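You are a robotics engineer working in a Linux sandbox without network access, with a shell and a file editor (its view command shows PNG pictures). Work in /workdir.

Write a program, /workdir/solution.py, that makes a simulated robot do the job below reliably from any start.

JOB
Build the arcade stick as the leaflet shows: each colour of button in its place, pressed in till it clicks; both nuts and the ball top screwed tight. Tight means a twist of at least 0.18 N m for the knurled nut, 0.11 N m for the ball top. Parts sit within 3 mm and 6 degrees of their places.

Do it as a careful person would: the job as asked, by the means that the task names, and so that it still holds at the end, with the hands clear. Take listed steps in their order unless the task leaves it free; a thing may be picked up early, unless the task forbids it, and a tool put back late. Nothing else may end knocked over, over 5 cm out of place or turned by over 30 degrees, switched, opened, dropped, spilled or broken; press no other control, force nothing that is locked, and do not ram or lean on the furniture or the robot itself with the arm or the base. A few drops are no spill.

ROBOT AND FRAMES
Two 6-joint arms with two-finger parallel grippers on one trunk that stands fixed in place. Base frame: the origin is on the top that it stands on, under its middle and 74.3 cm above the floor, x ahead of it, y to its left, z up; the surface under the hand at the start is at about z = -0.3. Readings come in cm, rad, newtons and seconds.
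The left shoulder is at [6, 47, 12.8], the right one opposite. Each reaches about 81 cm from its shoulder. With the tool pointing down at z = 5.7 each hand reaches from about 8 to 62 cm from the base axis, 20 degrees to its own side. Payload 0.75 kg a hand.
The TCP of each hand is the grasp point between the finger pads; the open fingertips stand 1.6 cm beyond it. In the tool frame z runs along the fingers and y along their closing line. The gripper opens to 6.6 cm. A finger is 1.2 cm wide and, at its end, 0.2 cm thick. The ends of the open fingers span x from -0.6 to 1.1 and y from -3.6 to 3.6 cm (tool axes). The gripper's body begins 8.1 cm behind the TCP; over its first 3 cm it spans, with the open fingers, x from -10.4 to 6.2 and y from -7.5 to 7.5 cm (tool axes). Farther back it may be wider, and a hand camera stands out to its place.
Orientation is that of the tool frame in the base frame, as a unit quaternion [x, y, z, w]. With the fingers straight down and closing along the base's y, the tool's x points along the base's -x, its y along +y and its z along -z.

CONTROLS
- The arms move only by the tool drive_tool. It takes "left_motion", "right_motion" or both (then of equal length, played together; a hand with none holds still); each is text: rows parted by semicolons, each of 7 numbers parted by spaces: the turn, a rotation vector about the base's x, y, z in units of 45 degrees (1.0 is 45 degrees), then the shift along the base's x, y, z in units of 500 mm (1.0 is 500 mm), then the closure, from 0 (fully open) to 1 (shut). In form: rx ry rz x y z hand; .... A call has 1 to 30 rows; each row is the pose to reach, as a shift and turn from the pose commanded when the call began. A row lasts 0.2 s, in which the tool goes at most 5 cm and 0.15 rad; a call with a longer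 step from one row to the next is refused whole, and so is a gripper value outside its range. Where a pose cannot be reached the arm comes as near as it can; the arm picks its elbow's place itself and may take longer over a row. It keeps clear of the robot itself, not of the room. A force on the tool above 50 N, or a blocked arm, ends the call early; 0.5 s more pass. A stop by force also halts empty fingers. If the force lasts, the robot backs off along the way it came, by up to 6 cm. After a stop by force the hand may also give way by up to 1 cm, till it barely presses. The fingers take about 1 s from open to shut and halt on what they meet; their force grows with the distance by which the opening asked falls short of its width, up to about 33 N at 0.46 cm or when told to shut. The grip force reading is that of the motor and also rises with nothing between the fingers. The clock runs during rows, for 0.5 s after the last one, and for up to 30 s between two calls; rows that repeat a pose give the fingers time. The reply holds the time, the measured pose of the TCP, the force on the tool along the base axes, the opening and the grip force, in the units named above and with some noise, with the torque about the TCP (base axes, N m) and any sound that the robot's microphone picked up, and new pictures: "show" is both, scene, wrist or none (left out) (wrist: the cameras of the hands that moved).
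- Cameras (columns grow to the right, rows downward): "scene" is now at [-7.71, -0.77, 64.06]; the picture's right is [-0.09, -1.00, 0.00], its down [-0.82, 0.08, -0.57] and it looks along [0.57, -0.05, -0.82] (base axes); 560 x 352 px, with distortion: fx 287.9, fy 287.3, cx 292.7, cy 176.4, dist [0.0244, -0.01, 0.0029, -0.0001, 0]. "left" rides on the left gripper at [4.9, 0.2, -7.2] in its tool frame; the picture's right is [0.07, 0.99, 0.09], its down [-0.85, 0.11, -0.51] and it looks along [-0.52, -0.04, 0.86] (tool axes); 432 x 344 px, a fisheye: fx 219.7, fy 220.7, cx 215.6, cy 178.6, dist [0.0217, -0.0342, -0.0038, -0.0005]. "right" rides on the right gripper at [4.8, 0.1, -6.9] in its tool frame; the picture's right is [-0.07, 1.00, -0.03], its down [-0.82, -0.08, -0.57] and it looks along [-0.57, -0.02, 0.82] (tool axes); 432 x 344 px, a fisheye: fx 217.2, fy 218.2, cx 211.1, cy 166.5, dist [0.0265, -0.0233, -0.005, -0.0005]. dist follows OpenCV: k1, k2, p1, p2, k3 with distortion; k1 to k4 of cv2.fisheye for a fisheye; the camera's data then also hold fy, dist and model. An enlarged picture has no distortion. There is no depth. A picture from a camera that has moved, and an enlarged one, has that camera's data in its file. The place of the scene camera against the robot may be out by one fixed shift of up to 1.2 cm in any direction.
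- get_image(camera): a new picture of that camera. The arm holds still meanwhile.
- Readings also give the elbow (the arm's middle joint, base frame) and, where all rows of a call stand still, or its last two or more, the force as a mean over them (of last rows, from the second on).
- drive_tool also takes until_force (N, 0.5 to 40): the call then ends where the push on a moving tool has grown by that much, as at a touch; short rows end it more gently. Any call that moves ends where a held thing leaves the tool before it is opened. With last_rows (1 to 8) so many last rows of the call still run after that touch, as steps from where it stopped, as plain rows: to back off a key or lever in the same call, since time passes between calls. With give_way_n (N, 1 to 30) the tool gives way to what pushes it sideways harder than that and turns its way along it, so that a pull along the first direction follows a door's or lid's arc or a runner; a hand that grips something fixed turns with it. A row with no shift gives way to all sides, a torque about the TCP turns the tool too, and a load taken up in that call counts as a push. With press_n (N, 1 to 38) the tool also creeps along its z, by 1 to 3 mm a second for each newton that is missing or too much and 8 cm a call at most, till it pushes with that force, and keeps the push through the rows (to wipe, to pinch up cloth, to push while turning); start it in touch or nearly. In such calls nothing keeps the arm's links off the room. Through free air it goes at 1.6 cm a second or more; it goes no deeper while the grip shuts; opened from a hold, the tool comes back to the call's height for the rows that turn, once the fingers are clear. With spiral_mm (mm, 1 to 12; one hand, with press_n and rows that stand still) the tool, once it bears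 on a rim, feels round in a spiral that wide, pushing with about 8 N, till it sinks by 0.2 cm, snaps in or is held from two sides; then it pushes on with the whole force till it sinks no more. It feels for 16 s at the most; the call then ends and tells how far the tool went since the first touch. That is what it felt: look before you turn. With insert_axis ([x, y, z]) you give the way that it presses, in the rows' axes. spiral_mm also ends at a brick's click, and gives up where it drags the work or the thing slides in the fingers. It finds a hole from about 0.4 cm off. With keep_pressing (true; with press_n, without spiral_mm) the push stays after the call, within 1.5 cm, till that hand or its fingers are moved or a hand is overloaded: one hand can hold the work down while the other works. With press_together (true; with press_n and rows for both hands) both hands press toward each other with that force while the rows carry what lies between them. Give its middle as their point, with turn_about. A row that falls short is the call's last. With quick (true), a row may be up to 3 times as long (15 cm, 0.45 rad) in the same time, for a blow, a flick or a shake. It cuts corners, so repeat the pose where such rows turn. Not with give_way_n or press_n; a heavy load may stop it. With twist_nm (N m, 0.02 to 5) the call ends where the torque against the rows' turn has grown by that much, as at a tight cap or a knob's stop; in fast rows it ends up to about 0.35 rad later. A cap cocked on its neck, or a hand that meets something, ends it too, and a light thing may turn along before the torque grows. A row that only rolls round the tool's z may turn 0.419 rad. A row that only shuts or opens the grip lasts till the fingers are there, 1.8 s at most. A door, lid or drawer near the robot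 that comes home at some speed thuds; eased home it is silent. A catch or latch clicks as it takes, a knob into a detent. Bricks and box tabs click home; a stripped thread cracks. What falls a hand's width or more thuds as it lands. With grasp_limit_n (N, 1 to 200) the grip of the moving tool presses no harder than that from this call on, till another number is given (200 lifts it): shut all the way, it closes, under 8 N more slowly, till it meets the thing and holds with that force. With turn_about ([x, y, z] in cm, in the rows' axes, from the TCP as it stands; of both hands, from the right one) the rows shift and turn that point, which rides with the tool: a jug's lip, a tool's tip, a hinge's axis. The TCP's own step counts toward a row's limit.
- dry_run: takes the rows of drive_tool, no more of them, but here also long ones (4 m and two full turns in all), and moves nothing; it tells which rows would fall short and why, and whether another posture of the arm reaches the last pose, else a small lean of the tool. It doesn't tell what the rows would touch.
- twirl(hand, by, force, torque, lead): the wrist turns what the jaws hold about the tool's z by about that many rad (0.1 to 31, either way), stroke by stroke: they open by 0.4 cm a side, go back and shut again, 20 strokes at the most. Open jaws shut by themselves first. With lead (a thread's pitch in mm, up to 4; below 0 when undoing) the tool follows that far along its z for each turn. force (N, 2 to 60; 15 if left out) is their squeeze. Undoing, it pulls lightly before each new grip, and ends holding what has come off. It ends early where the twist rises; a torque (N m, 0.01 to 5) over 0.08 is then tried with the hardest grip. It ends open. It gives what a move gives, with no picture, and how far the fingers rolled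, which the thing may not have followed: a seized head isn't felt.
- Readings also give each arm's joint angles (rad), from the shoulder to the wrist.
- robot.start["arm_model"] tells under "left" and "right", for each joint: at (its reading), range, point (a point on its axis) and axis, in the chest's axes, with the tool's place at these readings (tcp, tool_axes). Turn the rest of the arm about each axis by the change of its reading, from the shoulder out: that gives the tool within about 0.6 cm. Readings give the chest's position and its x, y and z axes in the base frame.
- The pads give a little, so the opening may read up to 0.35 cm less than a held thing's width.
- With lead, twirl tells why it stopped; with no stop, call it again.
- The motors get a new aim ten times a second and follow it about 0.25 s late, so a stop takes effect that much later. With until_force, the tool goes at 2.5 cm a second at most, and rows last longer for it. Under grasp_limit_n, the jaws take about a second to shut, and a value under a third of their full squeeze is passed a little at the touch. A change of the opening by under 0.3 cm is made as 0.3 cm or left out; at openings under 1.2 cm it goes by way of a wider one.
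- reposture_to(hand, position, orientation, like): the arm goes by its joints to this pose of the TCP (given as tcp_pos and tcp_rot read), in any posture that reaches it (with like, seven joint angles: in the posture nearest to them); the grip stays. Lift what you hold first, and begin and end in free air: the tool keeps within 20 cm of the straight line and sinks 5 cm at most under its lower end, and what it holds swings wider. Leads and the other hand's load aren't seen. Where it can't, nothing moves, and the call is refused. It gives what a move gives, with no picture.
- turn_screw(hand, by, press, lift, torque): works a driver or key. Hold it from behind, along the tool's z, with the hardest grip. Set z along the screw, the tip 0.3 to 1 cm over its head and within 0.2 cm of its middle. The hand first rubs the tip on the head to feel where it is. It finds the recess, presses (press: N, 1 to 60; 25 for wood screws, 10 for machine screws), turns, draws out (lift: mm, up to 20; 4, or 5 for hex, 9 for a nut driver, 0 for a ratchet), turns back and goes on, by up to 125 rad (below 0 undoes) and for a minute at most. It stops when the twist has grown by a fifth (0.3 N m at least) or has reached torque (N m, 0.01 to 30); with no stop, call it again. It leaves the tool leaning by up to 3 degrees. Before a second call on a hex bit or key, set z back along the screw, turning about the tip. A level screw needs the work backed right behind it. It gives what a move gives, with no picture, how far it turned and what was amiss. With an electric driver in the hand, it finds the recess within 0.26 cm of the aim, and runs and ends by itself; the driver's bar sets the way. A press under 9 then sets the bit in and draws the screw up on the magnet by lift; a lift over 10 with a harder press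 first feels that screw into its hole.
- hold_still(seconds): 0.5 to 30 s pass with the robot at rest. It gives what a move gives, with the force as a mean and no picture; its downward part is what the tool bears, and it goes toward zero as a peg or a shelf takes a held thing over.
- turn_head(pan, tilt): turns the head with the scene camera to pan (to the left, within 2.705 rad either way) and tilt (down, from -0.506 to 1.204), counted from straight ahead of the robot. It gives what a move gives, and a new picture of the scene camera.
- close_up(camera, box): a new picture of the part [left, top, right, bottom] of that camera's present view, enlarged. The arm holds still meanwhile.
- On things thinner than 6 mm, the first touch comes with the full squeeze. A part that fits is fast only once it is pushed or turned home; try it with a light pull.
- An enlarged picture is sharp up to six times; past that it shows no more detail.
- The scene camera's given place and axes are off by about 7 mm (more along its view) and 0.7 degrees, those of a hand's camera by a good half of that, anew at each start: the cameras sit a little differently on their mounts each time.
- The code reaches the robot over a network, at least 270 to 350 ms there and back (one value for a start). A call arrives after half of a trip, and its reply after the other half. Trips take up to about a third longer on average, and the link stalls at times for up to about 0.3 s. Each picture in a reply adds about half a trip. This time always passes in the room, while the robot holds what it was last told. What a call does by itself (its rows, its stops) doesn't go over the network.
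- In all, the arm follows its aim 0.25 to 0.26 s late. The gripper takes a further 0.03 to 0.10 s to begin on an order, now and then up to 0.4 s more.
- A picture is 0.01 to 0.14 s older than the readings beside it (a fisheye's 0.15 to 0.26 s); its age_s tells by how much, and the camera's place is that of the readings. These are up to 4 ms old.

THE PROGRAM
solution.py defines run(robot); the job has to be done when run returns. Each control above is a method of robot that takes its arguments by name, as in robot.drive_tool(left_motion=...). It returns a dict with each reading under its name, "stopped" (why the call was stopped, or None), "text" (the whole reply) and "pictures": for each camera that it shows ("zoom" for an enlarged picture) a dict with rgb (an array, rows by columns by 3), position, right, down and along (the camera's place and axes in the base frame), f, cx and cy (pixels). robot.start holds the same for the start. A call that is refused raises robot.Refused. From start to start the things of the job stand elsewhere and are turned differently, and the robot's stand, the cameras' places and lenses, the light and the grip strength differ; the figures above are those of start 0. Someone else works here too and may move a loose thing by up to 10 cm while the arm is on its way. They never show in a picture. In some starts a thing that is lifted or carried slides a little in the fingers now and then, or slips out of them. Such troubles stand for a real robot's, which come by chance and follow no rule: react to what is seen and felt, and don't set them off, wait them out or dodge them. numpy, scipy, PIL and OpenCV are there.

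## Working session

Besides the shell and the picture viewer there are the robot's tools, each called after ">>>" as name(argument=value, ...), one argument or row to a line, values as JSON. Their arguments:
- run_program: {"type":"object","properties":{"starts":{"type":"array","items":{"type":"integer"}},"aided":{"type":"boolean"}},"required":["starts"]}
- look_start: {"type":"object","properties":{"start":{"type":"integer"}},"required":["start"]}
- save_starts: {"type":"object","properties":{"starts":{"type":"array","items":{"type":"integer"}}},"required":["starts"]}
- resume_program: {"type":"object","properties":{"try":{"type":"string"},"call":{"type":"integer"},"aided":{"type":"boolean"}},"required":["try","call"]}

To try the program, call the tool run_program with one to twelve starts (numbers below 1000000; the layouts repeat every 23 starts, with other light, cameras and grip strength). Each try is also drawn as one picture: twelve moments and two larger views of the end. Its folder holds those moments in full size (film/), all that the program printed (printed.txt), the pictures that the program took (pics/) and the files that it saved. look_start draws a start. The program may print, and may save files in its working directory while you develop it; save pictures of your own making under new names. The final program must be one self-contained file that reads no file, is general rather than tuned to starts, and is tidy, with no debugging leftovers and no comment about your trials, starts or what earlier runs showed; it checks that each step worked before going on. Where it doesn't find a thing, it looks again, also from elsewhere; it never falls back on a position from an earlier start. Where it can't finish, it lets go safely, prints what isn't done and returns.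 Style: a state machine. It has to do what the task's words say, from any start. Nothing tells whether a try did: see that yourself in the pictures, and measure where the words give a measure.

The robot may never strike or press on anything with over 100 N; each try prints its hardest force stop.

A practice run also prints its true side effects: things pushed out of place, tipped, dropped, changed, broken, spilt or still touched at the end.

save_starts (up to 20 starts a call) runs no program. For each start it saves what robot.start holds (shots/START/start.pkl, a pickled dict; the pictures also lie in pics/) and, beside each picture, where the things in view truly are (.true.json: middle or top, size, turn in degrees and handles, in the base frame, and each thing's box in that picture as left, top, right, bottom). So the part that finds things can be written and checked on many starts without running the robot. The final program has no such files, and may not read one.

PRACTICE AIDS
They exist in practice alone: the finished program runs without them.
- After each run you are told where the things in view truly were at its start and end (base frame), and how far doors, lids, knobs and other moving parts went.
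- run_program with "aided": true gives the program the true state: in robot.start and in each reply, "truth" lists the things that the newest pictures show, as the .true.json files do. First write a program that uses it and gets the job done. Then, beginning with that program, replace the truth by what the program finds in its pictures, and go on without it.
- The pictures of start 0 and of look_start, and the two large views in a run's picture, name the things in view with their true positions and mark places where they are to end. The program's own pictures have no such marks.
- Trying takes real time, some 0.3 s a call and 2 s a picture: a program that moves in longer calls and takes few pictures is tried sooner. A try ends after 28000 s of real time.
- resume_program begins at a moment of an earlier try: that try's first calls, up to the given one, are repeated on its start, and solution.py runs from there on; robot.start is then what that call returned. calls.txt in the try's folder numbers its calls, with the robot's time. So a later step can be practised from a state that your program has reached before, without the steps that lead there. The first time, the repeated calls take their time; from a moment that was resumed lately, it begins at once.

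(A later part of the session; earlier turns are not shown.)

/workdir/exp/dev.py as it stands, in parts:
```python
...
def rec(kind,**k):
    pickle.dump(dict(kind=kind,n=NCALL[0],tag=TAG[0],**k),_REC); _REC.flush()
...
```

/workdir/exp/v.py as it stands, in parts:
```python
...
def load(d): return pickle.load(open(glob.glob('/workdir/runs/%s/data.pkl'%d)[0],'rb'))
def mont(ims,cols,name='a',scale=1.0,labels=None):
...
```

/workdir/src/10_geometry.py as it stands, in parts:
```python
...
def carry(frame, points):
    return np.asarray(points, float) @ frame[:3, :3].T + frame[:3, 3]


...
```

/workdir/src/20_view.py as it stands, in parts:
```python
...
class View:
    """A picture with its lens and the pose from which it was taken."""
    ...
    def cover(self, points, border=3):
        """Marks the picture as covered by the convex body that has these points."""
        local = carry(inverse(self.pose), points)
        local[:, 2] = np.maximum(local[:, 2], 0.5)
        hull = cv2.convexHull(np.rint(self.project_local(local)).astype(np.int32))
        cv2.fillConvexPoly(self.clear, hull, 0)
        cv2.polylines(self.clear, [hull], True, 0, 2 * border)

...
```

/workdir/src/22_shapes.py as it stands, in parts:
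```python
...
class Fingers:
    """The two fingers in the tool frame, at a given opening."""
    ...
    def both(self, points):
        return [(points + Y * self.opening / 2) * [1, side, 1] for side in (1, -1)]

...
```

```bash
cd /workdir && cat src/34_room.py src/40_calibration.py src/42_case.py exp/dev.py exp/lib.py exp/e6.py exp/v.py build.sh
```

```text
# --------------------------------------------------------------------------
# Keeping clear of things
# --------------------------------------------------------------------------


def grid(xs, ys, zs, radius):
    return np.array([(*point, radius) for point in itertools.product(xs, ys, zs)], float)


# Balls (x, y, z, radius) in the tool frame: the rail, the body, the bracket and the camera.
HAND = np.vstack([grid((-1.0, 2.0), (-6.2, -3.1, 0, 3.1, 6.2), (-9.4,), 1.6),
                  grid((0.3,), (0,), (-12.5, -16.0, -20.0), 3.8),
                  grid((-8.6,), (-1, 1), (-11.5, -13.5), 2.4),
                  grid((-5.0,), (0,), (-13.5,), 2.4),
                  grid((5.4,), (0,), (-7.8,), 1.4)])
TRUNK = Shape(Prism(5.2, -1.0, 3.5), Prism((3.2, 3.0), 0.0, 70.0, corner=1.0, at=(-0.5, 0.0)))
ARM_BASE = Shape(Prism(7.8, -1.0, 8.5), Prism(6.0, 0.0, 17.0))


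def finger_balls(opening):
    """Points all over the two fingers, as balls without size."""
    tip, root, back = Fingers.BODY.reshape(3, 4, 3)
    layers = np.array([tip + (root - tip) * share for share in (0, 0.15, 0.3, 0.5, 0.75, 1)] + [back])
    points = np.vstack([*layers, (layers[:, 2] + layers[:, 3]) / 2])
    points = np.vstack(Fingers(opening).both(points))
    return np.c_[points, np.zeros(len(points))]


def arm_balls(arm, posture, load):
    """Balls that make up the forearm, the hand, and the load that rides with the tool."""
    tool, joints, _ = arm.chain.chain(posture)
    hand = np.vstack([HAND, load])
    forearm = np.linspace(joints[2], joints[4], 7)[:-1]
    return np.vstack([carry(tool, hand[:, :3]), forearm]), np.r_[hand[:, 3], np.full(6, 3.2)]


def clearance(balls, obstacles):
    """The least gap between balls and obstacles, which are pairs of a shape and its pose."""
    points, radii = balls
    least = 5.0
    for shape, frame in obstacles:
        local = carry(inverse(frame), points)
        near = (np.linalg.norm(local[:, :2], axis=1) - radii < shape.radius + least) \
            & (local[:, 2] - radii < shape.height + least)
        if near.any():
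            least = min(least, float((shape.distance(local[near]) - radii[near]).min()))
    return least
# --------------------------------------------------------------------------
# Calibration: joint offsets, camera mounts, and the case's pose and size
# --------------------------------------------------------------------------

OFFSET_DOUBT = np.radians([1.8, 1.2, 1.6, 3.5, 2.2, 3.0])
MOUNT_DOUBT = np.array([0.35, 0.35, 0.5, 0.007, 0.007, 0.007])
ARM_PLAY = np.array([0.05, 0.05, 0.05, 0.0025, 0.0025, 0.0025])
FINGER_PLAY = np.array([0.01, 0.01, 0.02, 0.001, 0.001, 0.001])


def camera_weight(seen, information, play):
    """Weights for errors of a camera's pose, from the fit of a thing that it sees at this pose."""
    rotation, position = seen[:3, :3], seen[:3, 3]
    adjoint = np.block([[rotation, np.cross(position, rotation.T).T], [np.zeros((3, 3)), rotation]])
    doubt = 4 * adjoint @ np.linalg.inv(information + np.eye(6)) @ adjoint.T + np.diag(play**2)
    return np.linalg.cholesky(np.linalg.inv(doubt)).T


class Calibration:
    """Makes the hands' sightings of the case, and of their own fingers, agree."""

    def __init__(self, arms, case, scale):
        self.arms, self.case, self.scale = arms, case, scale
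        self.guess = np.r_[case[:3, 3], yaw_of(case), scale]
        self.values = np.r_[np.zeros(12 * len(arms)), self.guess]
        self.case_sightings, self.finger_sightings = [], []

    def add_case(self, arm, view, fit):
        seen = inverse(view.pose) @ fit.frame
        weight = camera_weight(seen, fit.information, ARM_PLAY)
        nominal = pose(seen[:3, 3] / self.scale, seen)
        self.case_sightings.append((arm, arm.joints, inverse(arm.told) @ view.told, nominal, weight))

    def add_fingers(self, arm, view, fit):
        seen = inverse(view.pose) @ fit.frame
        weight = camera_weight(seen, fit.information, FINGER_PLAY)
        self.finger_sightings.append((arm, inverse(arm.told) @ view.told, inverse(seen), weight))

    def _misfits(self, values):
        errors = dict(zip(self.arms, values[:-5].reshape(-1, 2, 6)))
        case, scale = upright(values[-5:-2], values[-2]), values[-1]
        misfits = [(values[-5:] - self.guess) / [1.5, 1.5, 1.0, 0.03, 0.04]]
        for offsets, mount_error in errors.values():
            misfits += [offsets / OFFSET_DOUBT, mount_error / MOUNT_DOUBT]
        for arm, mount, camera, weight in self.finger_sightings:
            misfits.append(weight @ step_between(camera, nudged(mount, errors[arm][1])))
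        for arm, joints, mount, nominal, weight in self.case_sightings:
            offsets, mount_error = errors[arm]
            by_arm = nudged(arm.chain.forward(joints + offsets) @ mount, mount_error)
            by_sight = case @ inverse(pose(nominal[:3, 3] * scale, nominal))
            misfits.append(weight @ step_between(by_sight, by_arm))
        return np.concatenate(misfits)

    def solve(self):
        self.values = least_squares(self._misfits, self.values, x_scale="jac", loss="soft_l1",
                                    f_scale=3.0, max_nfev=25).x
        for arm, (offsets, mount_error) in zip(self.arms, self.values[:-5].reshape(-1, 2, 6)):
            arm.offsets, arm.mount_error = offsets, mount_error
        self.case, self.scale = upright(self.values[-5:-2], self.values[-2]), self.values[-1]
# --------------------------------------------------------------------------
# Finding the case
# --------------------------------------------------------------------------

LOOSE = (1.5, 1.5, 1.5, 0.08, 0.08, 0.08)


def level_grid(xs, ys, height):
    """Points of a level plane as an image: columns go along x and rows along y."""
    x, y = np.meshgrid(xs, ys)
    return np.dstack([x, y, np.full_like(x, height)])


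def blueness(rgb):
    return (rgb[..., 2] - (rgb[..., 0] + rgb[..., 1]) / 2) / (rgb.mean(-1) + 25)


def guess_case(view, height):
    """The case's rough pose and size, by the blue of its panel, in a whole scene picture."""
    cell = 0.5
    plane = level_grid(np.arange(-10, 85, cell), np.arange(-60, 60, cell), height)
    pixels = view.project(plane)
    blue = blueness(view.sample(pixels))
    blue = np.clip(blue - np.median(blue), 0, 0.4) * view.shows(pixels)
    flat = level_grid(np.arange(-44, 45) * cell, np.arange(-44, 45) * cell, -0.5)
    best = (-1.0,)
    for yaw, scale in itertools.product(np.radians(np.arange(0, 360, 3)), (0.94, 1.0, 1.06)):
        local = flat @ turn(Z * yaw) / scale
        panel = (CASE_BODY.distance(local) < 0) & (CASE_OPENINGS.distance(local) > 0)
        match = cv2.matchTemplate(blue.astype(np.float32), panel.astype(np.float32), cv2.TM_CCOEFF_NORMED)
        _, merit, _, (column, row) = cv2.minMaxLoc(match)
        if merit > best[0]:
            best = (merit, upright(plane[row + 44, column + 44], yaw), scale)
    return best[1:]


def search_case(view, panel, frame, reach_cm):
    """Fits the panel from a pose that may be some centimetres and degrees off."""
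    anchor = X * 4.0
    starts = []
    for yaw, farther in itertools.product((-0.06, -0.03, 0, 0.03, 0.06), (-0.04, 0, 0.04)):
        turned = shifted(nudged(frame, (0, 0, 0, 0, 0, yaw)), (carry(frame, anchor) - view.eye) * farther)
        for merit, shift in best_shifts(view, panel, turned, reach_cm, keep=2):
            point = carry(turned, anchor)
            swung = turn_between(point - view.eye, view.rays(view.project(point) + shift))
            starts.append((merit, pose(view.eye, swung) @ shifted(turned, -view.eye)))
    starts.sort(key=lambda start: -start[0])
    best = Fit(frame, 0.0, 0, np.zeros((6, 6)))
    for _, start in starts[:6]:
        fit = refine(view, panel, start, LOOSE, reaches=(12, 10, 8, 6, 5, 4, 3, 2, 2))
        best = max(best, fit, key=lambda fit: fit.support)
        if best.support > 0.85:
            break
    return best
# ---- development logging (appended only in test builds)
import pickle, time
np.set_printoptions(precision=2, suppress=True, linewidth=200)
_LOG=open('log.txt','w'); _REC=open('rec.pkl','wb'); _T0=time.time(); TAG=['']; NCALL=[0]; LINK=[None]
def log(*a):
    print('%4d %6.1f'%(NCALL[0],LINK[0].readings['time_s'] if LINK[0] else 0),*a,file=_LOG); _LOG.flush()
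def rec(kind,**k):
    pickle.dump(dict(kind=kind,n=NCALL[0],tag=TAG[0],**k),_REC); _REC.flush()
_call=Link.call
def _logged_call(self,control,**arguments):
    LINK[0]=self
    r=_call(self,control,**arguments); NCALL[0]+=1
    extra=[l for l in r['text'].split('\n') if l and not l.startswith(('left_','right_','chest','head','time_s','left joints','right joints')) and 'f, cx' not in l]
    if extra: log('  >>',control,extra)
    rec('call',control=control,args={k:v for k,v in arguments.items() if 'motion' not in k},pics={c:{k:v for k,v in p.items() if k!='rgb'} for c,p in r['pictures'].items()},
        truth=r.get('truth') if r['pictures'] else None,st={k:v for k,v in self.readings.items() if k.startswith(('left_','right_','time'))})
    return r
Link.call=_logged_call
_follow=Arm.follow
def _logged_follow(self,path,**o):
    q0=self.posture; s0=self.slack.copy(); r=_follow(self,path,**o)
    rec('move',side=self.side,q0=q0,s0=s0,path=np.array(path),q1=self.posture,s1=self.slack.copy(),goal=self.chain.forward(path[-1]),got=self.tool,stopped=r['stopped'])
    return r
Arm.follow=_logged_follow
_place=Arm.place
def _logged_place(self,view):
    v=_place(self,view); rec('view',side=self.side,pose=v.pose,tool=self.tool,opening=self.opening); return v
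Arm.place=_logged_place
import glob,sys
PIXEL_ORIGIN=0.0
for f in sorted(glob.glob('/workdir/src/*.py')):
    exec(compile(open(f).read(),f,'exec'),globals())
from v import *
np.set_printoptions(precision=2, suppress=True, linewidth=170)
def tool_of(st,h): return pose(st[h+'_tcp_pos'],Rotation.from_quat(st[h+'_tcp_rot']).as_matrix())
def overlay(v,items,k=1,crop=None,dim=True):
    im=np.clip(v.rgb,0,255).astype('u1').copy()
    if dim: im[v.clear==0]=im[v.clear==0]*0.7+np.array([0,40,0])
    im=cv2.resize(im,None,fx=k,fy=k,interpolation=cv2.INTER_CUBIC); A=[]
    for sh,fr in items:
        _,px,_,_=outline_in(v,sh,fr); px=px[v.shows(px)]; A.append(px)
        for p in px: cv2.circle(im,tuple(np.rint(((p+.5)*k-.5)*16).astype(int).tolist()),10,(0,255,255),-1,cv2.LINE_AA,4)
    if crop and len(A[0]):
        c=(A[0].min(0)+A[0].max(0))/2*k; r=int((A[0].max(0)-A[0].min(0)).max()*.62*k)
        im=cv2.resize(cv2.getRectSubPix(im,(2*r,2*r),tuple(map(float,c))),(crop,crop),interpolation=cv2.INTER_AREA)
    return im
def geofit(make,x0,obs,sig,reaches=(5,4,3,2,2)):
    """obs: list of [view, frame, scale, spread, prior]; fits the shape parameters over all views (Schur on the poses)"""
    x=np.array(x0,float); n=len(x)
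    for reach in reaches:
        H=np.diag(1/np.broadcast_to(sig,n)**2.); g=-H@(x-x0); base=make(x); var=[make(x+1e-3*e) for e in np.eye(n)]
        for o in obs:
            v,fr,s,spread,prior=o[:5]; sh=base.scaled(s) if s else base
            o[1]=fr=refine(v,sh,fr,spread,prior,(reach,reach)).frame
            P,px,nm,stp=outline_in(v,sh,fr); ok=v.shows(px); P,px,nm,stp=P[ok],px[ok],nm[ok],stp[ok]
            if len(P)<12: continue
            miss,cl=edge_offsets(v,px,nm,stp,reach,v.pixels_per_cm(carry(fr,P.mean(0))))
            Jp=((np.array([v.project(carry(nudged(fr,e),P)) for e in 1e-4*np.eye(6)])-px)*nm).sum(2).T/1e-4
            Jx=[]
            for b in var:
                _,q,_,_=outline_in(v,b.scaled(s) if s else b,fr); d=px[:,None]-q[None]; j=(d**2).sum(2).argmin(1); e=q[j]-px
                Jx.append(np.where(np.linalg.norm(e,axis=1)<.2,(e*nm).sum(1),0)/1e-3)
            Jx=np.array(Jx).T; w=cl/(1+(miss/(.5*reach))**2)**2; S=np.diag(1/np.array(spread,float)**2)
            A=Jp.T@(Jp*w[:,None])+S; B=Jx.T@(Jp*w[:,None]); Ai=np.linalg.inv(A)
            H=H+Jx.T@(Jx*w[:,None])-B@Ai@B.T; g=g+Jx.T@(w*miss)-B@Ai@(Jp.T@(w*miss)-S@step_between(prior,fr))
        x=x+np.linalg.solve(H,g)
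    return x,np.sqrt(np.diag(np.linalg.inv(H)))
def run(robot):
    link=Link(robot); arms=[Arm(link,s) for s in('left','right')]
    rec('start',model=robot.start['arm_model'],chest=robot.start['chest position'])
    def go(a,T):
        q=a.chain.reach(T); a.follow(a.swing(a.posture,q)+[q,q])
    def park(a): go(a,pose([30,a.chain.shoulder[1]*1.15,27],DOWN))
    for a in arms: park(a)
    TAG[0]='scene'
    r=link.call('turn_head',pan=0,tilt=1.03); truth=r['truth']; whole=View(r['pictures']['scene']); size=(560,352)
    t=time.time(); case,s=guess_case(whole,4.8); log('guess',case[:3,3],np.degrees(yaw_of(case)),s,time.time()-t, truth[0])
    px=whole.project(carry(case,CASE_BODY.scaled(s*1.15).pieces[0].hull())); half=(px.max(0)-px.min(0))/2; half=max(half[0],half[1]*1.6)*np.array([1,.625])
    TAG[0]='casezoom'; v=link.close_up('scene',(px.max(0)+px.min(0))/2,half,size); t=time.time()
    f=search_case(v,PANEL.scaled(s),case,2.0); k=(4.8-v.eye[2])/(f.frame[2,3]-v.eye[2]); s0=s; s*=k
    case=upright(v.eye+(f.frame[:3,3]-v.eye)*k,yaw_of(f.frame)); log('scene fit',f.support,case[:3,3],np.degrees(yaw_of(case)),s,np.degrees(tilt_of(f.frame)),time.time()-t)
    cal=Calibration(arms,case,s); sv,sf=v,f
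    obst=[(TRUNK,np.eye(4)),(CASE_BODY.scaled(s),shifted(case,Z*3)),(Shape(Prism((10,60),0,30,corner=1,at=(62,0))),np.eye(4))]
    for a in arms:
        TAG[0]='fingers'; v=a.look(half_angle=.52); v.clear[:]=1
        f=max((track(v,Fingers(a.opening),nudged(a.tool,[-.57*z,0,.82*z,0,0,0]),[.5,.5,.5,.007,.007,.007],.8,False,Z) for z in(-.6,-.3,0,.3,.6)),key=lambda f:f.support)
        log('fingers',f.support,step_between(a.tool,f.frame)); cal.add_fingers(a,v,f); rec('fingers',frame=f.frame); cal.solve()
        for back,aside,z,roll in((20,0,24,0),(6,-9,21,1.5),(9,0,13,0),(6,9,21,-1.5),(14,0,31,0),(27,0,16,0)):
            c=carry(cal.case,X*3); b=a.bearing(c); D=length((c-a.chain.shoulder)[:2])
            for less in range(0,24,2):
                p=a.chain.shoulder*[1,1,0]+turn(Z*b)@[D-back-less,aside,z]; R=turn(Z*(b+roll))@DOWN
                w=turn_vector(turn_between(R@[-.4,0,.92],c-carry(pose(p,R),a.mount[:3,3]))); R=turn(w*min(1,.55/length(w)))@R
                q=a.chain.reach(pose(p,R))
                if q is not None and q[2]>.6 and clearance(arm_balls(a,q,finger_balls(6.6)),obst)>3: break
            else: log('no pose'); continue
            go(a,pose(p,R)); TAG[0]='cal'; v=a.look(c,.6); t=time.time()
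            f=search_case(v,PANEL.scaled(cal.scale),cal.case,4.0); rec('casefit',frame=f.frame,scale=cal.scale,info=f.information,support=f.support)
            log(a.side,less,q,'%.2f'%f.support,f.count,step_between(cal.case,f.frame)*[1,1,1,57,57,57],'%.1f'%(time.time()-t))
            if f.support>.6: cal.add_case(a,v,f); cal.solve()
        park(a)
    s=cal.scale; log('CAL',cal.case[:3,3]-[*truth[0]['centre'][:2],truth[0]['foot_top_z'][0]+5.2*truth[0]['size'][0]/32],'%.1f %.3f'%(np.degrees(wrap(yaw_of(cal.case)-np.radians(truth[0]['yaw']))),s-truth[0]['size'][0]/32),np.std(cal._misfits(cal.values)))
    seen=inverse(sv.pose)@sf.frame; seen[:3,3]*=s/s0; fix=cal.case@inverse(seen)@inverse(sv.told)
    rec('cal',fix=fix,case=cal.case,scale=s,values=cal.values)
    for y in (95,200,290):
        for x in (100,220,340,460):
            TAG[0]='tile'; link.close_up('scene',(x,y),(100,62.5),size)
    TAG[0]='leaf'; link.close_up('scene',(280,70),(112,70),size)
    seenk=set()
    for th in truth[1:]:
        c=np.array(th['centre']); a=arms[0 if c[1]>0 else 1]
        if th['name'] in seenk and 'nut' not in th['name']: continue
        seenk.add(th['name']); o=arms[a is arms[0]]
        if abs(o.tool[1,3])<50: go(o,shifted(o.tool,Z*5)); park(o)
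        TAG[0]='S '+th['name']; link.close_up('scene',whole.project(carry(inverse(fix),c)),(48,30),size)
        for lean,up in((0,4.5),(.5,7)):
            R=turn(Z*a.bearing(c))@turn(-Y*lean)@DOWN; T=pose([c[0],c[1],th['foot_top_z'][1]],R); T=shifted(T,R@[2.5,0,-up]); H=pose([*T[:2,3],17],R)
            q=a.chain.reach(T)
            if q is None or a.chain.reach(H) is None or clearance(arm_balls(a,q,finger_balls(6.6)),obst+[(ARM_BASE,pose(a.chain.shoulder*[1,1,0]))])<1: break
            if not lean: go(a,H)
            TAG[0]='mv1'; a.move(T)
            if not lean: TAG[0]='mv2'; a.move(T); TAG[0]='mv3'; a.move(T)
            TAG[0]='W '+th['name']; a.look(c,.55 if 'plate' in th['name'] else .4); rec('part',th=th)
        if a.tool[2,3]<15: TAG[0]='mvup'; a.move(pose([*a.tool[:2,3],16.5],a.tool))
    log('done',time.time()-_T0)
import pickle,numpy as np,cv2,glob
from PIL import Image
def load(d): return pickle.load(open(glob.glob('/workdir/runs/%s/data.pkl'%d)[0],'rb'))
def mont(ims,cols,name='a',scale=1.0,labels=None):
    ims=[np.ascontiguousarray(i if i.ndim==3 else np.dstack([i]*3)).astype(np.uint8).copy() for i in ims]
    if scale!=1: ims=[cv2.resize(i,None,fx=scale,fy=scale,interpolation=cv2.INTER_AREA if scale<1 else cv2.INTER_CUBIC) for i in ims]
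    if labels:
        for i,l in zip(ims,labels):
            cv2.putText(i,str(l),(3,13),0,0.45,(0,0,0),3); cv2.putText(i,str(l),(3,13),0,0.45,(255,255,0),1)
    h=max(i.shape[0] for i in ims);w=max(i.shape[1] for i in ims)
    rows=(len(ims)+cols-1)//cols
    out=np.zeros((rows*h,cols*w,3),np.uint8)
    for k,i in enumerate(ims): out[k//cols*h:k//cols*h+i.shape[0],k%cols*w:k%cols*w+i.shape[1]]=i
    Image.fromarray(out).save('/workdir/pics/%s.png'%name)
#!/bin/bash
# usage: build.sh [extra files appended]
cd /workdir; python3 - "$@" <<'PY'
import glob,sys
parts=[open(f).read().strip('\n') for f in sorted(glob.glob('src/*.py'))+sys.argv[1:]]
open('solution.py','w').write('\n\n\n'.join(parts)+'\n')
compile(open('solution.py').read(),'solution.py','exec')
PY
```

```bash
cd /workdir && cat runs/010_start9/log.txt | cut -c1-260 | head -60; ls runs/010_start9 runs/010_start9/pics | head -30; cat >> exp/lib.py <<'EOF'
def recs(run):
    d=glob.glob('/workdir/runs/%s'%run)[0]; out=[]
    with open(d+'/rec.pkl','rb') as f:
        while True:
            try: out.append(pickle.load(f))
            except Exception: break
    for r in out: r['dir']=d
    return out
def view_of(r,cam='zoom'):
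    p=dict(r['pics'][cam]); p['rgb']=np.array(Image.open('%s/pics/%03d_%s.png'%(r['dir'],r['n'],cam)).convert('RGB')); return View(p)
def views(R,tag=None):
    """all pictures of a run with the poses that the program gave them"""
    placed={r['n']:r for r in R if r['kind']=='view'}; fix=[r['fix'] for r in R if r['kind']=='cal']; out=[]
    for r in R:
        if r['kind']=='call' and 'zoom' in r['pics'] and (tag is None or r['tag'].startswith(tag)):
            v=view_of(r); v.r=r; v.n=r['n']; v.tag=r['tag']
            if r['n'] in placed:
                p=placed[r['n']]; v.pose=p['pose']; v.tool=p['tool']; v.opening=p['opening']; v.side=p['side']
                for f in Fingers(p['opening']).both(Fingers.BODY): v.cover(carry(p['tool'],f))
            elif fix: v.pose=fix[0]@v.told
            out.append(v)
    return out
EOF
cd exp && python3 - <<'EOF'
from lib import *
R=recs('010_start9')
for r in R:
    if r['kind']=='move' and r['tag'].startswith('mv'):
        e=r['got'][:3,3]-r['goal'][:3,3]
        print(r['tag'],r['side'],(e*10).round(1),((r['q1']-r['path'][-1])*1000).round(1),(r['s1']*1000).round(1),r['q1'][2].round(2))
V=views(R,'W ')
mont([v.rgb for v in V],5,'a',.7,[v.tag for v in V])
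EOF
```

```text
   3    5.8 guess [ 34.  -11.5   4.8] -87.0 1.06 2.4383461475372314 {'name': 'arcade stick case', 'centre': [32.5, -11.4, 2.7], 'size': [32.7, 19.4, 7.2], 'yaw': -88.0, 'tilt': 0, 'foot_top_z': [-0.8, 6.3]}
   4    5.8 scene fit 0.9990366101264954 [ 34.33 -11.79   4.8 ] -87.90788707027808 1.0351651792450147 0.39378158508216743 0.14496064186096191
   5    5.8 fingers 0.9074729084968567 [ 0.35  0.29  0.06 -0.01  0.01  0.  ]
   7   14.1 left 0 [ 1.15  0.19  1.32 -0.03  1.29  0.02] 0.99 962 [-0.75 -1.25 -0.74 -1.17  0.    2.43] 0.1
   9   18.1 left 4 [ 1.35  0.68  0.63 -0.14  1.56  1.56] 0.89 690 [-0.5  -0.08  0.14 -0.05 -0.13  0.2 ] 0.1
  11   22.2 left 0 [ 1.16  0.62  1.01 -0.05  1.22  0.04] 0.98 772 [ 0.03  0.03 -0.08  0.01  0.05  0.01] 0.1
  13   26.2 left 4 [ 0.95  0.61  0.77  0.13  1.44 -1.55] 1.00 958 [-0.06 -0.02  0.    0.04  0.05 -0.03] 0.1
  15   30.3 left 4 [ 1.16  0.48  0.6  -0.02  1.89  0.01] 0.95 928 [ 0.04  0.09  0.01 -0.01 -0.02  0.1 ] 0.1
  17   33.4 left 0 [ 1.16 -0.15  2.07 -0.05  0.67  0.05] 0.87 861 [ 0.04 -0.05  0.03 -0.12 -0.05 -0.07] 0.1
  19   37.8 fingers 1.0 [ 0.09 -0.12 -0.69 -0.01  0.    0.  ]
  21   41.4 right 0 [ 0.87 -0.67  2.15  0.    1.31 -0.  ] 0.87 845 [ 1.51 -0.54 -0.65 -0.21 -2.19 -0.83] 0.1
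  23   45.8 right 0 [ 0.54 -0.04  1.7   0.18  1.35 -1.79] 0.99 920 [ 0.04 -0.07  0.09  0.01 -0.05 -0.09] 0.1
  25   49.9 right 0 [ 0.88 -0.23  2.19  0.    0.84 -0.  ] 0.97 785 [ 0.07  0.   -0.07  0.13 -0.05 -0.05] 0.1
  27   54.1 right 0 [ 1.22 -0.05  1.7  -0.19  1.34  1.79] 0.96 894 [ 0.05  0.04 -0.11  0.18 -0.27  0.05] 0.1
  29   58.3 right 0 [ 0.88 -0.29  1.6   0.    1.72 -0.  ] 0.94 918 [-0.07 -0.06  0.1  -0.17 -0.24  0.01] 0.1
  31   61.5 right 0 [ 0.88 -1.15  2.64  0.    1.11 -0.01] 0.93 863 [ 0.06 -0.    0.02 -0.02  0.02  0.01] 0.1
  32   65.2 CAL [0.33 0.15 0.02] -0.3 -0.002 0.4617220332756012
 108  172.3 done 161.40230107307434
runs/010_start9:
calls.txt
film
film.png
log.txt
pics
printed.txt
rec.pkl
solution.py

runs/010_start9/pics:
000_left.json
000_left.png
000_right.json
000_right.png
000_scene.json
000_scene.png
003_scene.json
003_scene.png
004_zoom.json
004_zoom.png
005_zoom.json
005_zoom.png
008_zoom.json
008_zoom.png
010_zoom.json
010_zoom.png
013_zoom.json
013_zoom.png
015_zoom.json
mv1 left [-0.8  1.1 -0.1] [-0.1 -2.1  1.7 -0.5  4.2 -3. ] [-2.2 11.2  8.   2.2 -3.  -2. ] 2.43
mv2 left [ 0.8 -0.4 -0.4] [-4.9  5.5 -2.1  3.3 -1.3 -1.9] [ 2.2 11.3 -5.9 -1.1 -1.7  2. ] 2.43
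mv3 left [-0.6 -0.5  1.5] [ 1.4 -9.1  0.5  2.7 -0.   4.6] [  2.2 -11.3   7.5  -2.2   3.    2. ] 2.43
mvup left [ 0.6 -0.6  0.2] [-1.1  4.5 -3.4  0.8  0.7 -0.8] [  2.2 -11.3  -8.   -2.2   3.    2. ] 2.31
mv1 left [-1.3 -1.   0.7] [ 4.4  2.5 -6.6 -1.1  7.9  6.6] [ 2.2 16.2  8.   2.2 -3.   2. ] 1.95
mv2 left [ 0.9 -0.7  0.4] [-1.8 -2.2  1.8  0.1 -7.1 -0.3] [ -2.2 -14.    8.    2.1  -3.   -2. ] 1.96
mv3 left [-0.4  0.2  0.3] [-0.9 -1.4  0.6  4.3  0.7 -4.5] [ 2.2 16.2 -8.  -2.2  3.   2. ] 1.96
mv1 left [-1.1 -0.5  1.6] [ 5.1 -4.6 -1.  -8.9  2.8 11.1] [ -2.2 -15.4   8.   -2.2  -3.    2. ] 2.45
mvup left [-0.5 -3.   1.3] [ 2.3  7.  -9.5  2.9 -0.2 -4.1] [ -2.2 -15.4  -8.    2.2   3.   -2. ] 2.21
mv1 left [-1.3  1.7 -2.9] [-0.9  2.1  8.1 -0.3 -4.4 -4.2] [-1.3 16.6  8.  -1.9 -3.   2. ] 1.87
mv2 left [0.1 0.8 1.7] [-0.6 -6.5  3.  -2.4 -0.8  8. ] [ -0.7 -16.7  -8.    0.5   3.    2. ] 1.87
mv3 left [ 0.2 -0.  -0.1] [-1.3  0.9 -1.   2.2  0.7 -7.6] [ 0.5 16.7 -7.   0.   2.3 -2. ] 1.86
mv1 left [-0.5 -1.7  2.4] [  6.8  -6.6   1.3 -11.3  -4.6  16.4] [  2.2 -15.9   8.   -2.2  -3.    2. ] 2.37
mvup left [ 0.4 -1.6 -0.7] [ 3.7  7.2 -5.3 -2.7  2.   8.6] [ -1.5 -15.9  -8.    2.2   3.   -2. ] 2.16
mv1 left [-0.6  4.2 -0.2] [-3.9 -8.7 14.6 -2.5 -3.   2. ] [-2.2 17.4  8.   0.3 -3.   0. ] 1.74
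mv2 left [0.9 0.7 0.3] [-2.9 -0.9  0.4  0.4 -0.3 -2.9] [ 2.2 17.5 -8.   1.8  3.   0.9] 1.73
mv3 left [ 0.2  0.3 -0. ] [-1.  -0.7  1.2  0.4 -1.3 -3.6] [ 2.2 17.5 -8.   1.4  3.   2. ] 1.73
mv1 left [-0.6 -0.6  2.3] [ 2.5 -6.3 -0.4 -1.5  2.6  0.9] [ -0.3 -16.7   8.    2.2  -3.    1.1] 2.26
mvup left [ 0.4 -1.2 -0.6] [ 3.2  4.8 -3.2 -6.7 -0.9  9.6] [ -2.2 -16.7  -8.    2.2   3.    1.1] 2.06
mv1 left [-1.2  0.4  2.2] [ -1.2 -12.2   6.7   2.7  -2.1  -0.2] [-1.  15.   8.  -2.2 -3.   2. ] 2.11
mv2 left [-1.2  0.2 -0.6] [-0.8 -0.8  3.5  3.  -0.1  0. ] [ 2.2 15.  -8.  -2.2  3.   2. ] 2.11
mv3 left [-0.1  0.5 -0. ] [-0.3  0.1 -0.  -2.1  1.5 -0.7] [ 2.2 14.8 -8.  -0.1  1.5  2. ] 2.1
mv1 left [ 0.3 -0.1  1.1] [-0.8 -3.6  0.   2.2 -0.5 -3.2] [  2.2 -14.2   8.   -0.   -3.    2. ] 2.56
mvup left [ 1.3 -0.4  0.3] [  6.3   4.4  -3.8 -13.8  -1.1  14.2] [  2.2 -14.2  -8.   -0.    3.    2. ] 2.34
mv1 right [-0.  -2.7  0.4] [ -1.6 -10.6  16.    0.8  -8.9   3.5] [-2.2 18.3  8.   2.2 -3.  -2. ] 1.59
mv2 right [0.6 1.7 1.2] [-1.2  2.6 -8.8  2.2  4.2 -4.2] [ 2.2 18.4 -8.  -0.   3.  -2. ] 1.56
mv3 right [-0.4 -1.  -1.3] [-0.7  3.6 -1.1  2.6  5.4 -3.7] [  2.2 -18.3   8.   -2.2  -3.    2. ] 1.57
mv1 right [-0.1 -1.   3.2] [  0.8 -11.5   4.9  -6.5   0.2   8.5] [  1.4 -17.6   8.   -2.2  -3.    2. ] 2.14
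mvup right [-1.7  3.8  0.8] [  2.9   9.6 -13.6   9.6   3.9  -9.8] [ -1.5 -17.6  -8.    2.2   3.   -2. ] 1.94
mv1 right [-1.2 -4.2 -1.4] [ -8.7 -11.9  12.5   3.9   3.2 -12. ] [-2.2 10.5  8.   2.2 -3.  -2. ] 2.63
mv2 right [ 0.9  1.3 -0.2] [ -3.8   5.2  -2.3   2.2  -5.3 -12.3] [ 2.2 10.6 -8.  -2.2 -3.   2. ] 2.62
mv3 right [-0.9 -0.9 -0.7] [ 5.6 -4.9  5.6 -2.3 -2.1  8.2] [  2.2 -10.6   8.    0.1   3.    2. ] 2.63
mvup right [0.  2.3 0.1] [10.3  8.4 -4.6 -3.8 -3.5 10.6] [  2.2 -10.6  -8.    2.2   3.    2. ] 2.36Traceback (most recent call last):
  File "<stdin>", line 7, in <module>
  File "/workdir/exp/lib.py", line 55, in views
    v=view_of(r); v.r=r; v.n=r['n']; v.tag=r['tag']
  File "/workdir/exp/lib.py", line 49, in view_of
    p=dict(r['pics'][cam]); p['rgb']=np.array(Image.open('%s/pics/%03d_%s.png'%(r['dir'],r['n'],cam)).convert('RGB')); return View(p)
                                              ~~~~~~~~~~^^^^^^^^^^^^^^^^^^^^^^^^^^^^^^^^^^^^^^^^^^^^^
    fp = builtins.open(filename, "rb")
FileNotFoundError: [Errno 2] No such file or directory: '/workdir/runs/010_start9/pics/058_zoom.png'
```

View /workdir/pics/a.png

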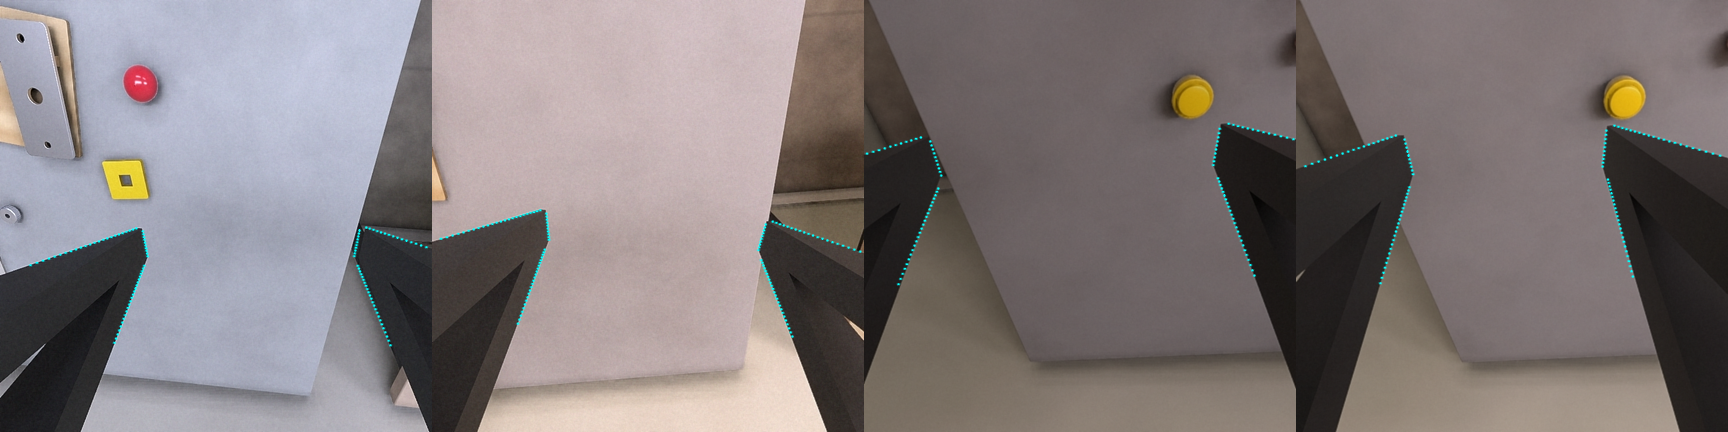

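```bash
cd /workdir && ls runs/010_start9/pics | grep png | tr '\n' ' '; head -20 runs/010_start9/calls.txt | cut -c1-150; df -h /workdir | tail -1; du -sh runs
```

```text
000_left.png 000_right.png 000_scene.png 003_scene.png 004_zoom.png 005_zoom.png 008_zoom.png 010_zoom.png 013_zoom.png 015_zoom.png 018_zoom.png 020_zoom.png 023_zoom.png 025_zoom.png 028_zoom.png 030_zoom.png 033_zoom.png 035_zoom.png 038_zoom.png 040_zoom.png 041_zoom.png 042_zoom.png 043_zoom.png 045_zoom.png 046_zoom.png 047_zoom.png 048_zoom.png 049_zoom.png 050_zoom.png 051_zoom.png 052_zoom.png 053_zoom.png 054_zoom.png 061_zoom.png 063_zoom.png 070_zoom.png 072_zoom.png 075_zoom.png 081_zoom.png 084_zoom.png 086_zoom.png 092_zoom.png 095_zoom.png 097_zoom.png 103_zoom.png 105_zoom.png 108_zoom.png 111_zoom.png 117_zoom.png 120_zoom.png 122_zoom.png 128_zoom.png 130_zoom.png 1 1.9 s drive_tool
2 4.5 s drive_tool
3 5.8 s turn_head
4 8.7 s close_up
5 9.3 s close_up
6 14.1 s drive_tool
7 14.3 s close_up
8 18.1 s drive_tool
9 18.4 s close_up
10 22.2 s drive_tool
11 22.5 s close_up
12 26.2 s drive_tool
13 26.5 s close_up
14 30.3 s drive_tool
15 30.6 s close_up
16 33.4 s drive_tool
17 33.6 s close_up
18 37.8 s drive_tool
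19 38.1 s close_up
20 41.4 s drive_tool
/dev/vda        252G  1.7G   80G   3% /
294M	runs
```

```bash
cd /workdir && python3 - <<'EOF'
s=open('exp/lib.py').read()
s=s.replace("""    for r in out: r['dir']=d
""","""    files=iter(sorted(glob.glob(d+'/pics/*_zoom.png'),key=lambda f:int(f.split('/')[-1].split('_')[0])))
    for r in out:
        r['dir']=d
        if r['kind']=='call' and 'zoom' in r['pics']: r['file']=next(files,None)
""").replace("""Image.open('%s/pics/%03d_%s.png'%(r['dir'],r['n'],cam))""","Image.open(r['file'])")
open('exp/lib.py','w').write(s)
EOF
cd exp && python3 - <<'EOF'
from lib import *
R=recs('010_start9')
V=views(R,'W ')
mont([v.rgb for v in V],4,'a',1,[v.tag for v in V])
EOF
```

```text
(no output)
```

View /workdir/pics/a.png

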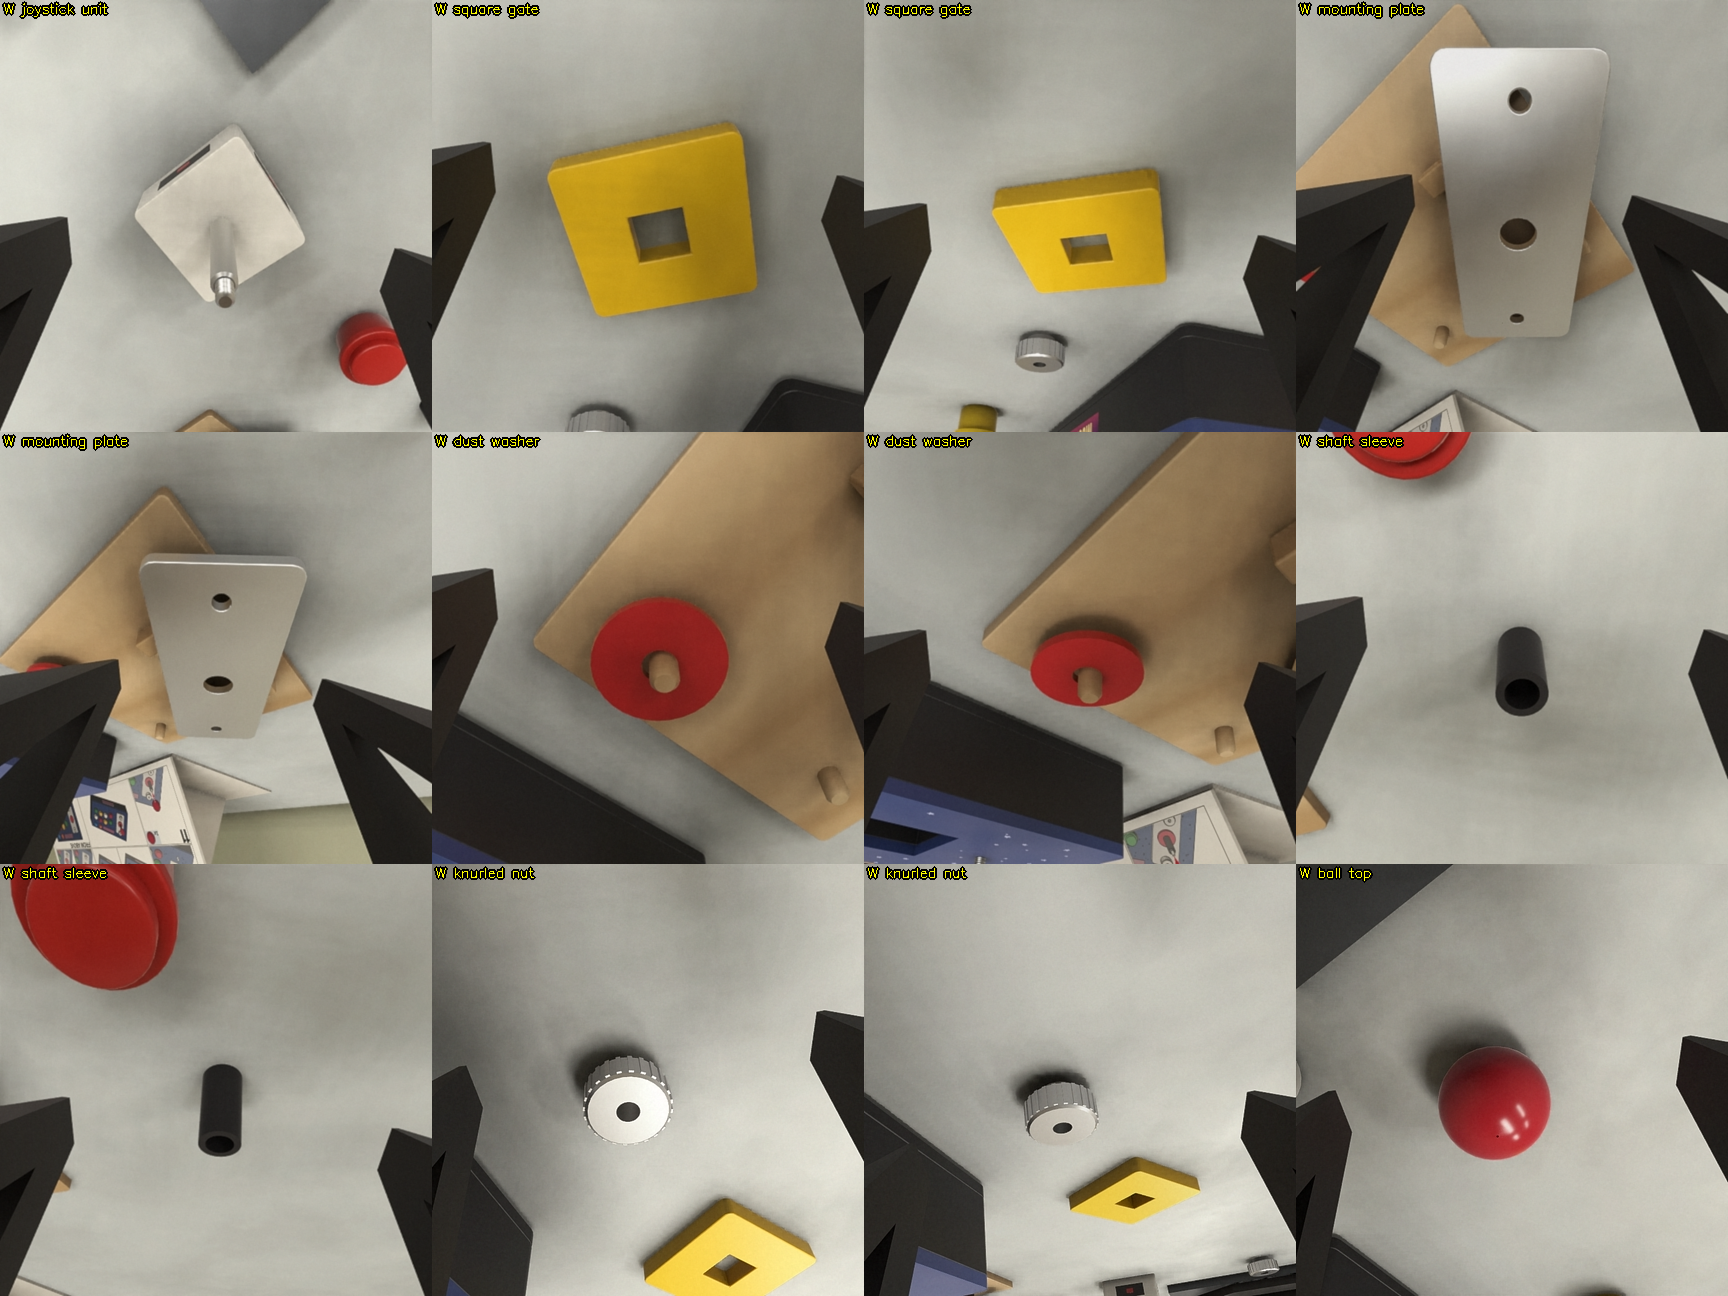

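```bash
cd /workdir/exp && python3 - <<'EOF'
from lib import *
R=recs('010_start9')
V=views(R,'tile')+views(R,'leaf')+views(R,'casezoom')
mont([v.rgb for v in V]+[np.array(Image.open(R[0]['dir']+'/pics/003_scene.png'))[...,:3]],4,'a',.85,[v.tag for v in V])
for t in [r for r in R if r['kind']=='call' and r['tag']=='scene'][0]['truth']: print(t)
EOF
```

```text
{'name': 'arcade stick case', 'centre': [32.5, -11.4, 2.7], 'size': [32.7, 19.4, 7.2], 'yaw': -88.0, 'tilt': 0, 'foot_top_z': [-0.8, 6.3]}
{'name': 'joystick unit', 'centre': [20.1, 31.9, 3.4], 'size': [5.2, 5.2, 8.5], 'yaw': -5.0, 'tilt': 0, 'foot_top_z': [-0.8, 7.7]}
{'name': 'square gate', 'centre': [15.7, 9.0, -0.4], 'size': [5.1, 5.1, 0.8], 'yaw': 123.0, 'tilt': 0, 'foot_top_z': [-0.8, 0.0]}
{'name': 'mounting plate', 'centre': [37.1, 20.1, 1.1], 'size': [5.9, 13.7, 0.5], 'yaw': 55.0, 'tilt': 0, 'foot_top_z': [0.8, 1.3]}
{'name': 'dust washer', 'centre': [32.6, 11.5, 0.7], 'size': [3.9, 3.7, 0.3], 'yaw': -71.0, 'tilt': 0, 'foot_top_z': [0.6, 0.9]}
{'name': 'shaft sleeve', 'centre': [38.1, 33.8, 0.7], 'size': [1.5, 1.5, 3.1], 'yaw': 45.0, 'tilt': 0, 'foot_top_z': [-0.8, 2.2]}
{'name': 'knurled nut', 'centre': [7.6, 31.2, -0.1], 'size': [2.6, 2.4, 1.4], 'yaw': -173.0, 'tilt': 0, 'foot_top_z': [-0.8, 0.6]}
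{'name': 'knurled nut', 'centre': [16.7, -0.5, -0.1], 'size': [2.6, 2.4, 1.4], 'yaw': 21.0, 'tilt': 0, 'foot_top_z': [-0.8, 0.6]}
{'name': 'ball top', 'centre': [13.6, -30.3, 0.8], 'size': [3.5, 3.4, 3.3], 'yaw': -26.0, 'tilt': 0, 'foot_top_z': [-0.8, 2.5]}
{'name': 'large arcade button', 'centre': [48.4, -39.4, 0.7], 'size': [3.5, 3.5, 3.0], 'yaw': 5.0, 'tilt': 0, 'foot_top_z': [-0.8, 2.2]}
{'name': 'large arcade button', 'centre': [15.8, -15.5, 0.7], 'size': [3.5, 3.5, 3.0], 'yaw': 141.0, 'tilt': 0, 'foot_top_z': [-0.8, 2.2]}
{'name': 'large arcade button', 'centre': [30.5, 33.3, 0.7], 'size': [3.5, 3.5, 3.0], 'yaw': -131.0, 'tilt': 0, 'foot_top_z': [-0.8, 2.2]}
{'name': 'large arcade button', 'centre': [19.7, -47.5, 0.7], 'size': [3.5, 3.5, 3.0], 'yaw': -13.0, 'tilt': 0, 'foot_top_z': [-0.8, 2.2]}
{'name': 'large arcade button', 'centre': [29.8, -54.2, 0.7], 'size': [3.5, 3.5, 3.0], 'yaw': 166.0, 'tilt': 0, 'foot_top_z': [-0.8, 2.2]}
{'name': 'large arcade button', 'centre': [19.8, -35.1, 0.7], 'size': [3.5, 3.5, 3.0], 'yaw': -43.0, 'tilt': 0, 'foot_top_z': [-0.8, 2.2]}
{'name': 'large arcade button', 'centre': [37.9, -37.7, 0.7], 'size': [3.5, 3.5, 3.0], 'yaw': -81.0, 'tilt': 0, 'foot_top_z': [-0.8, 2.2]}
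```

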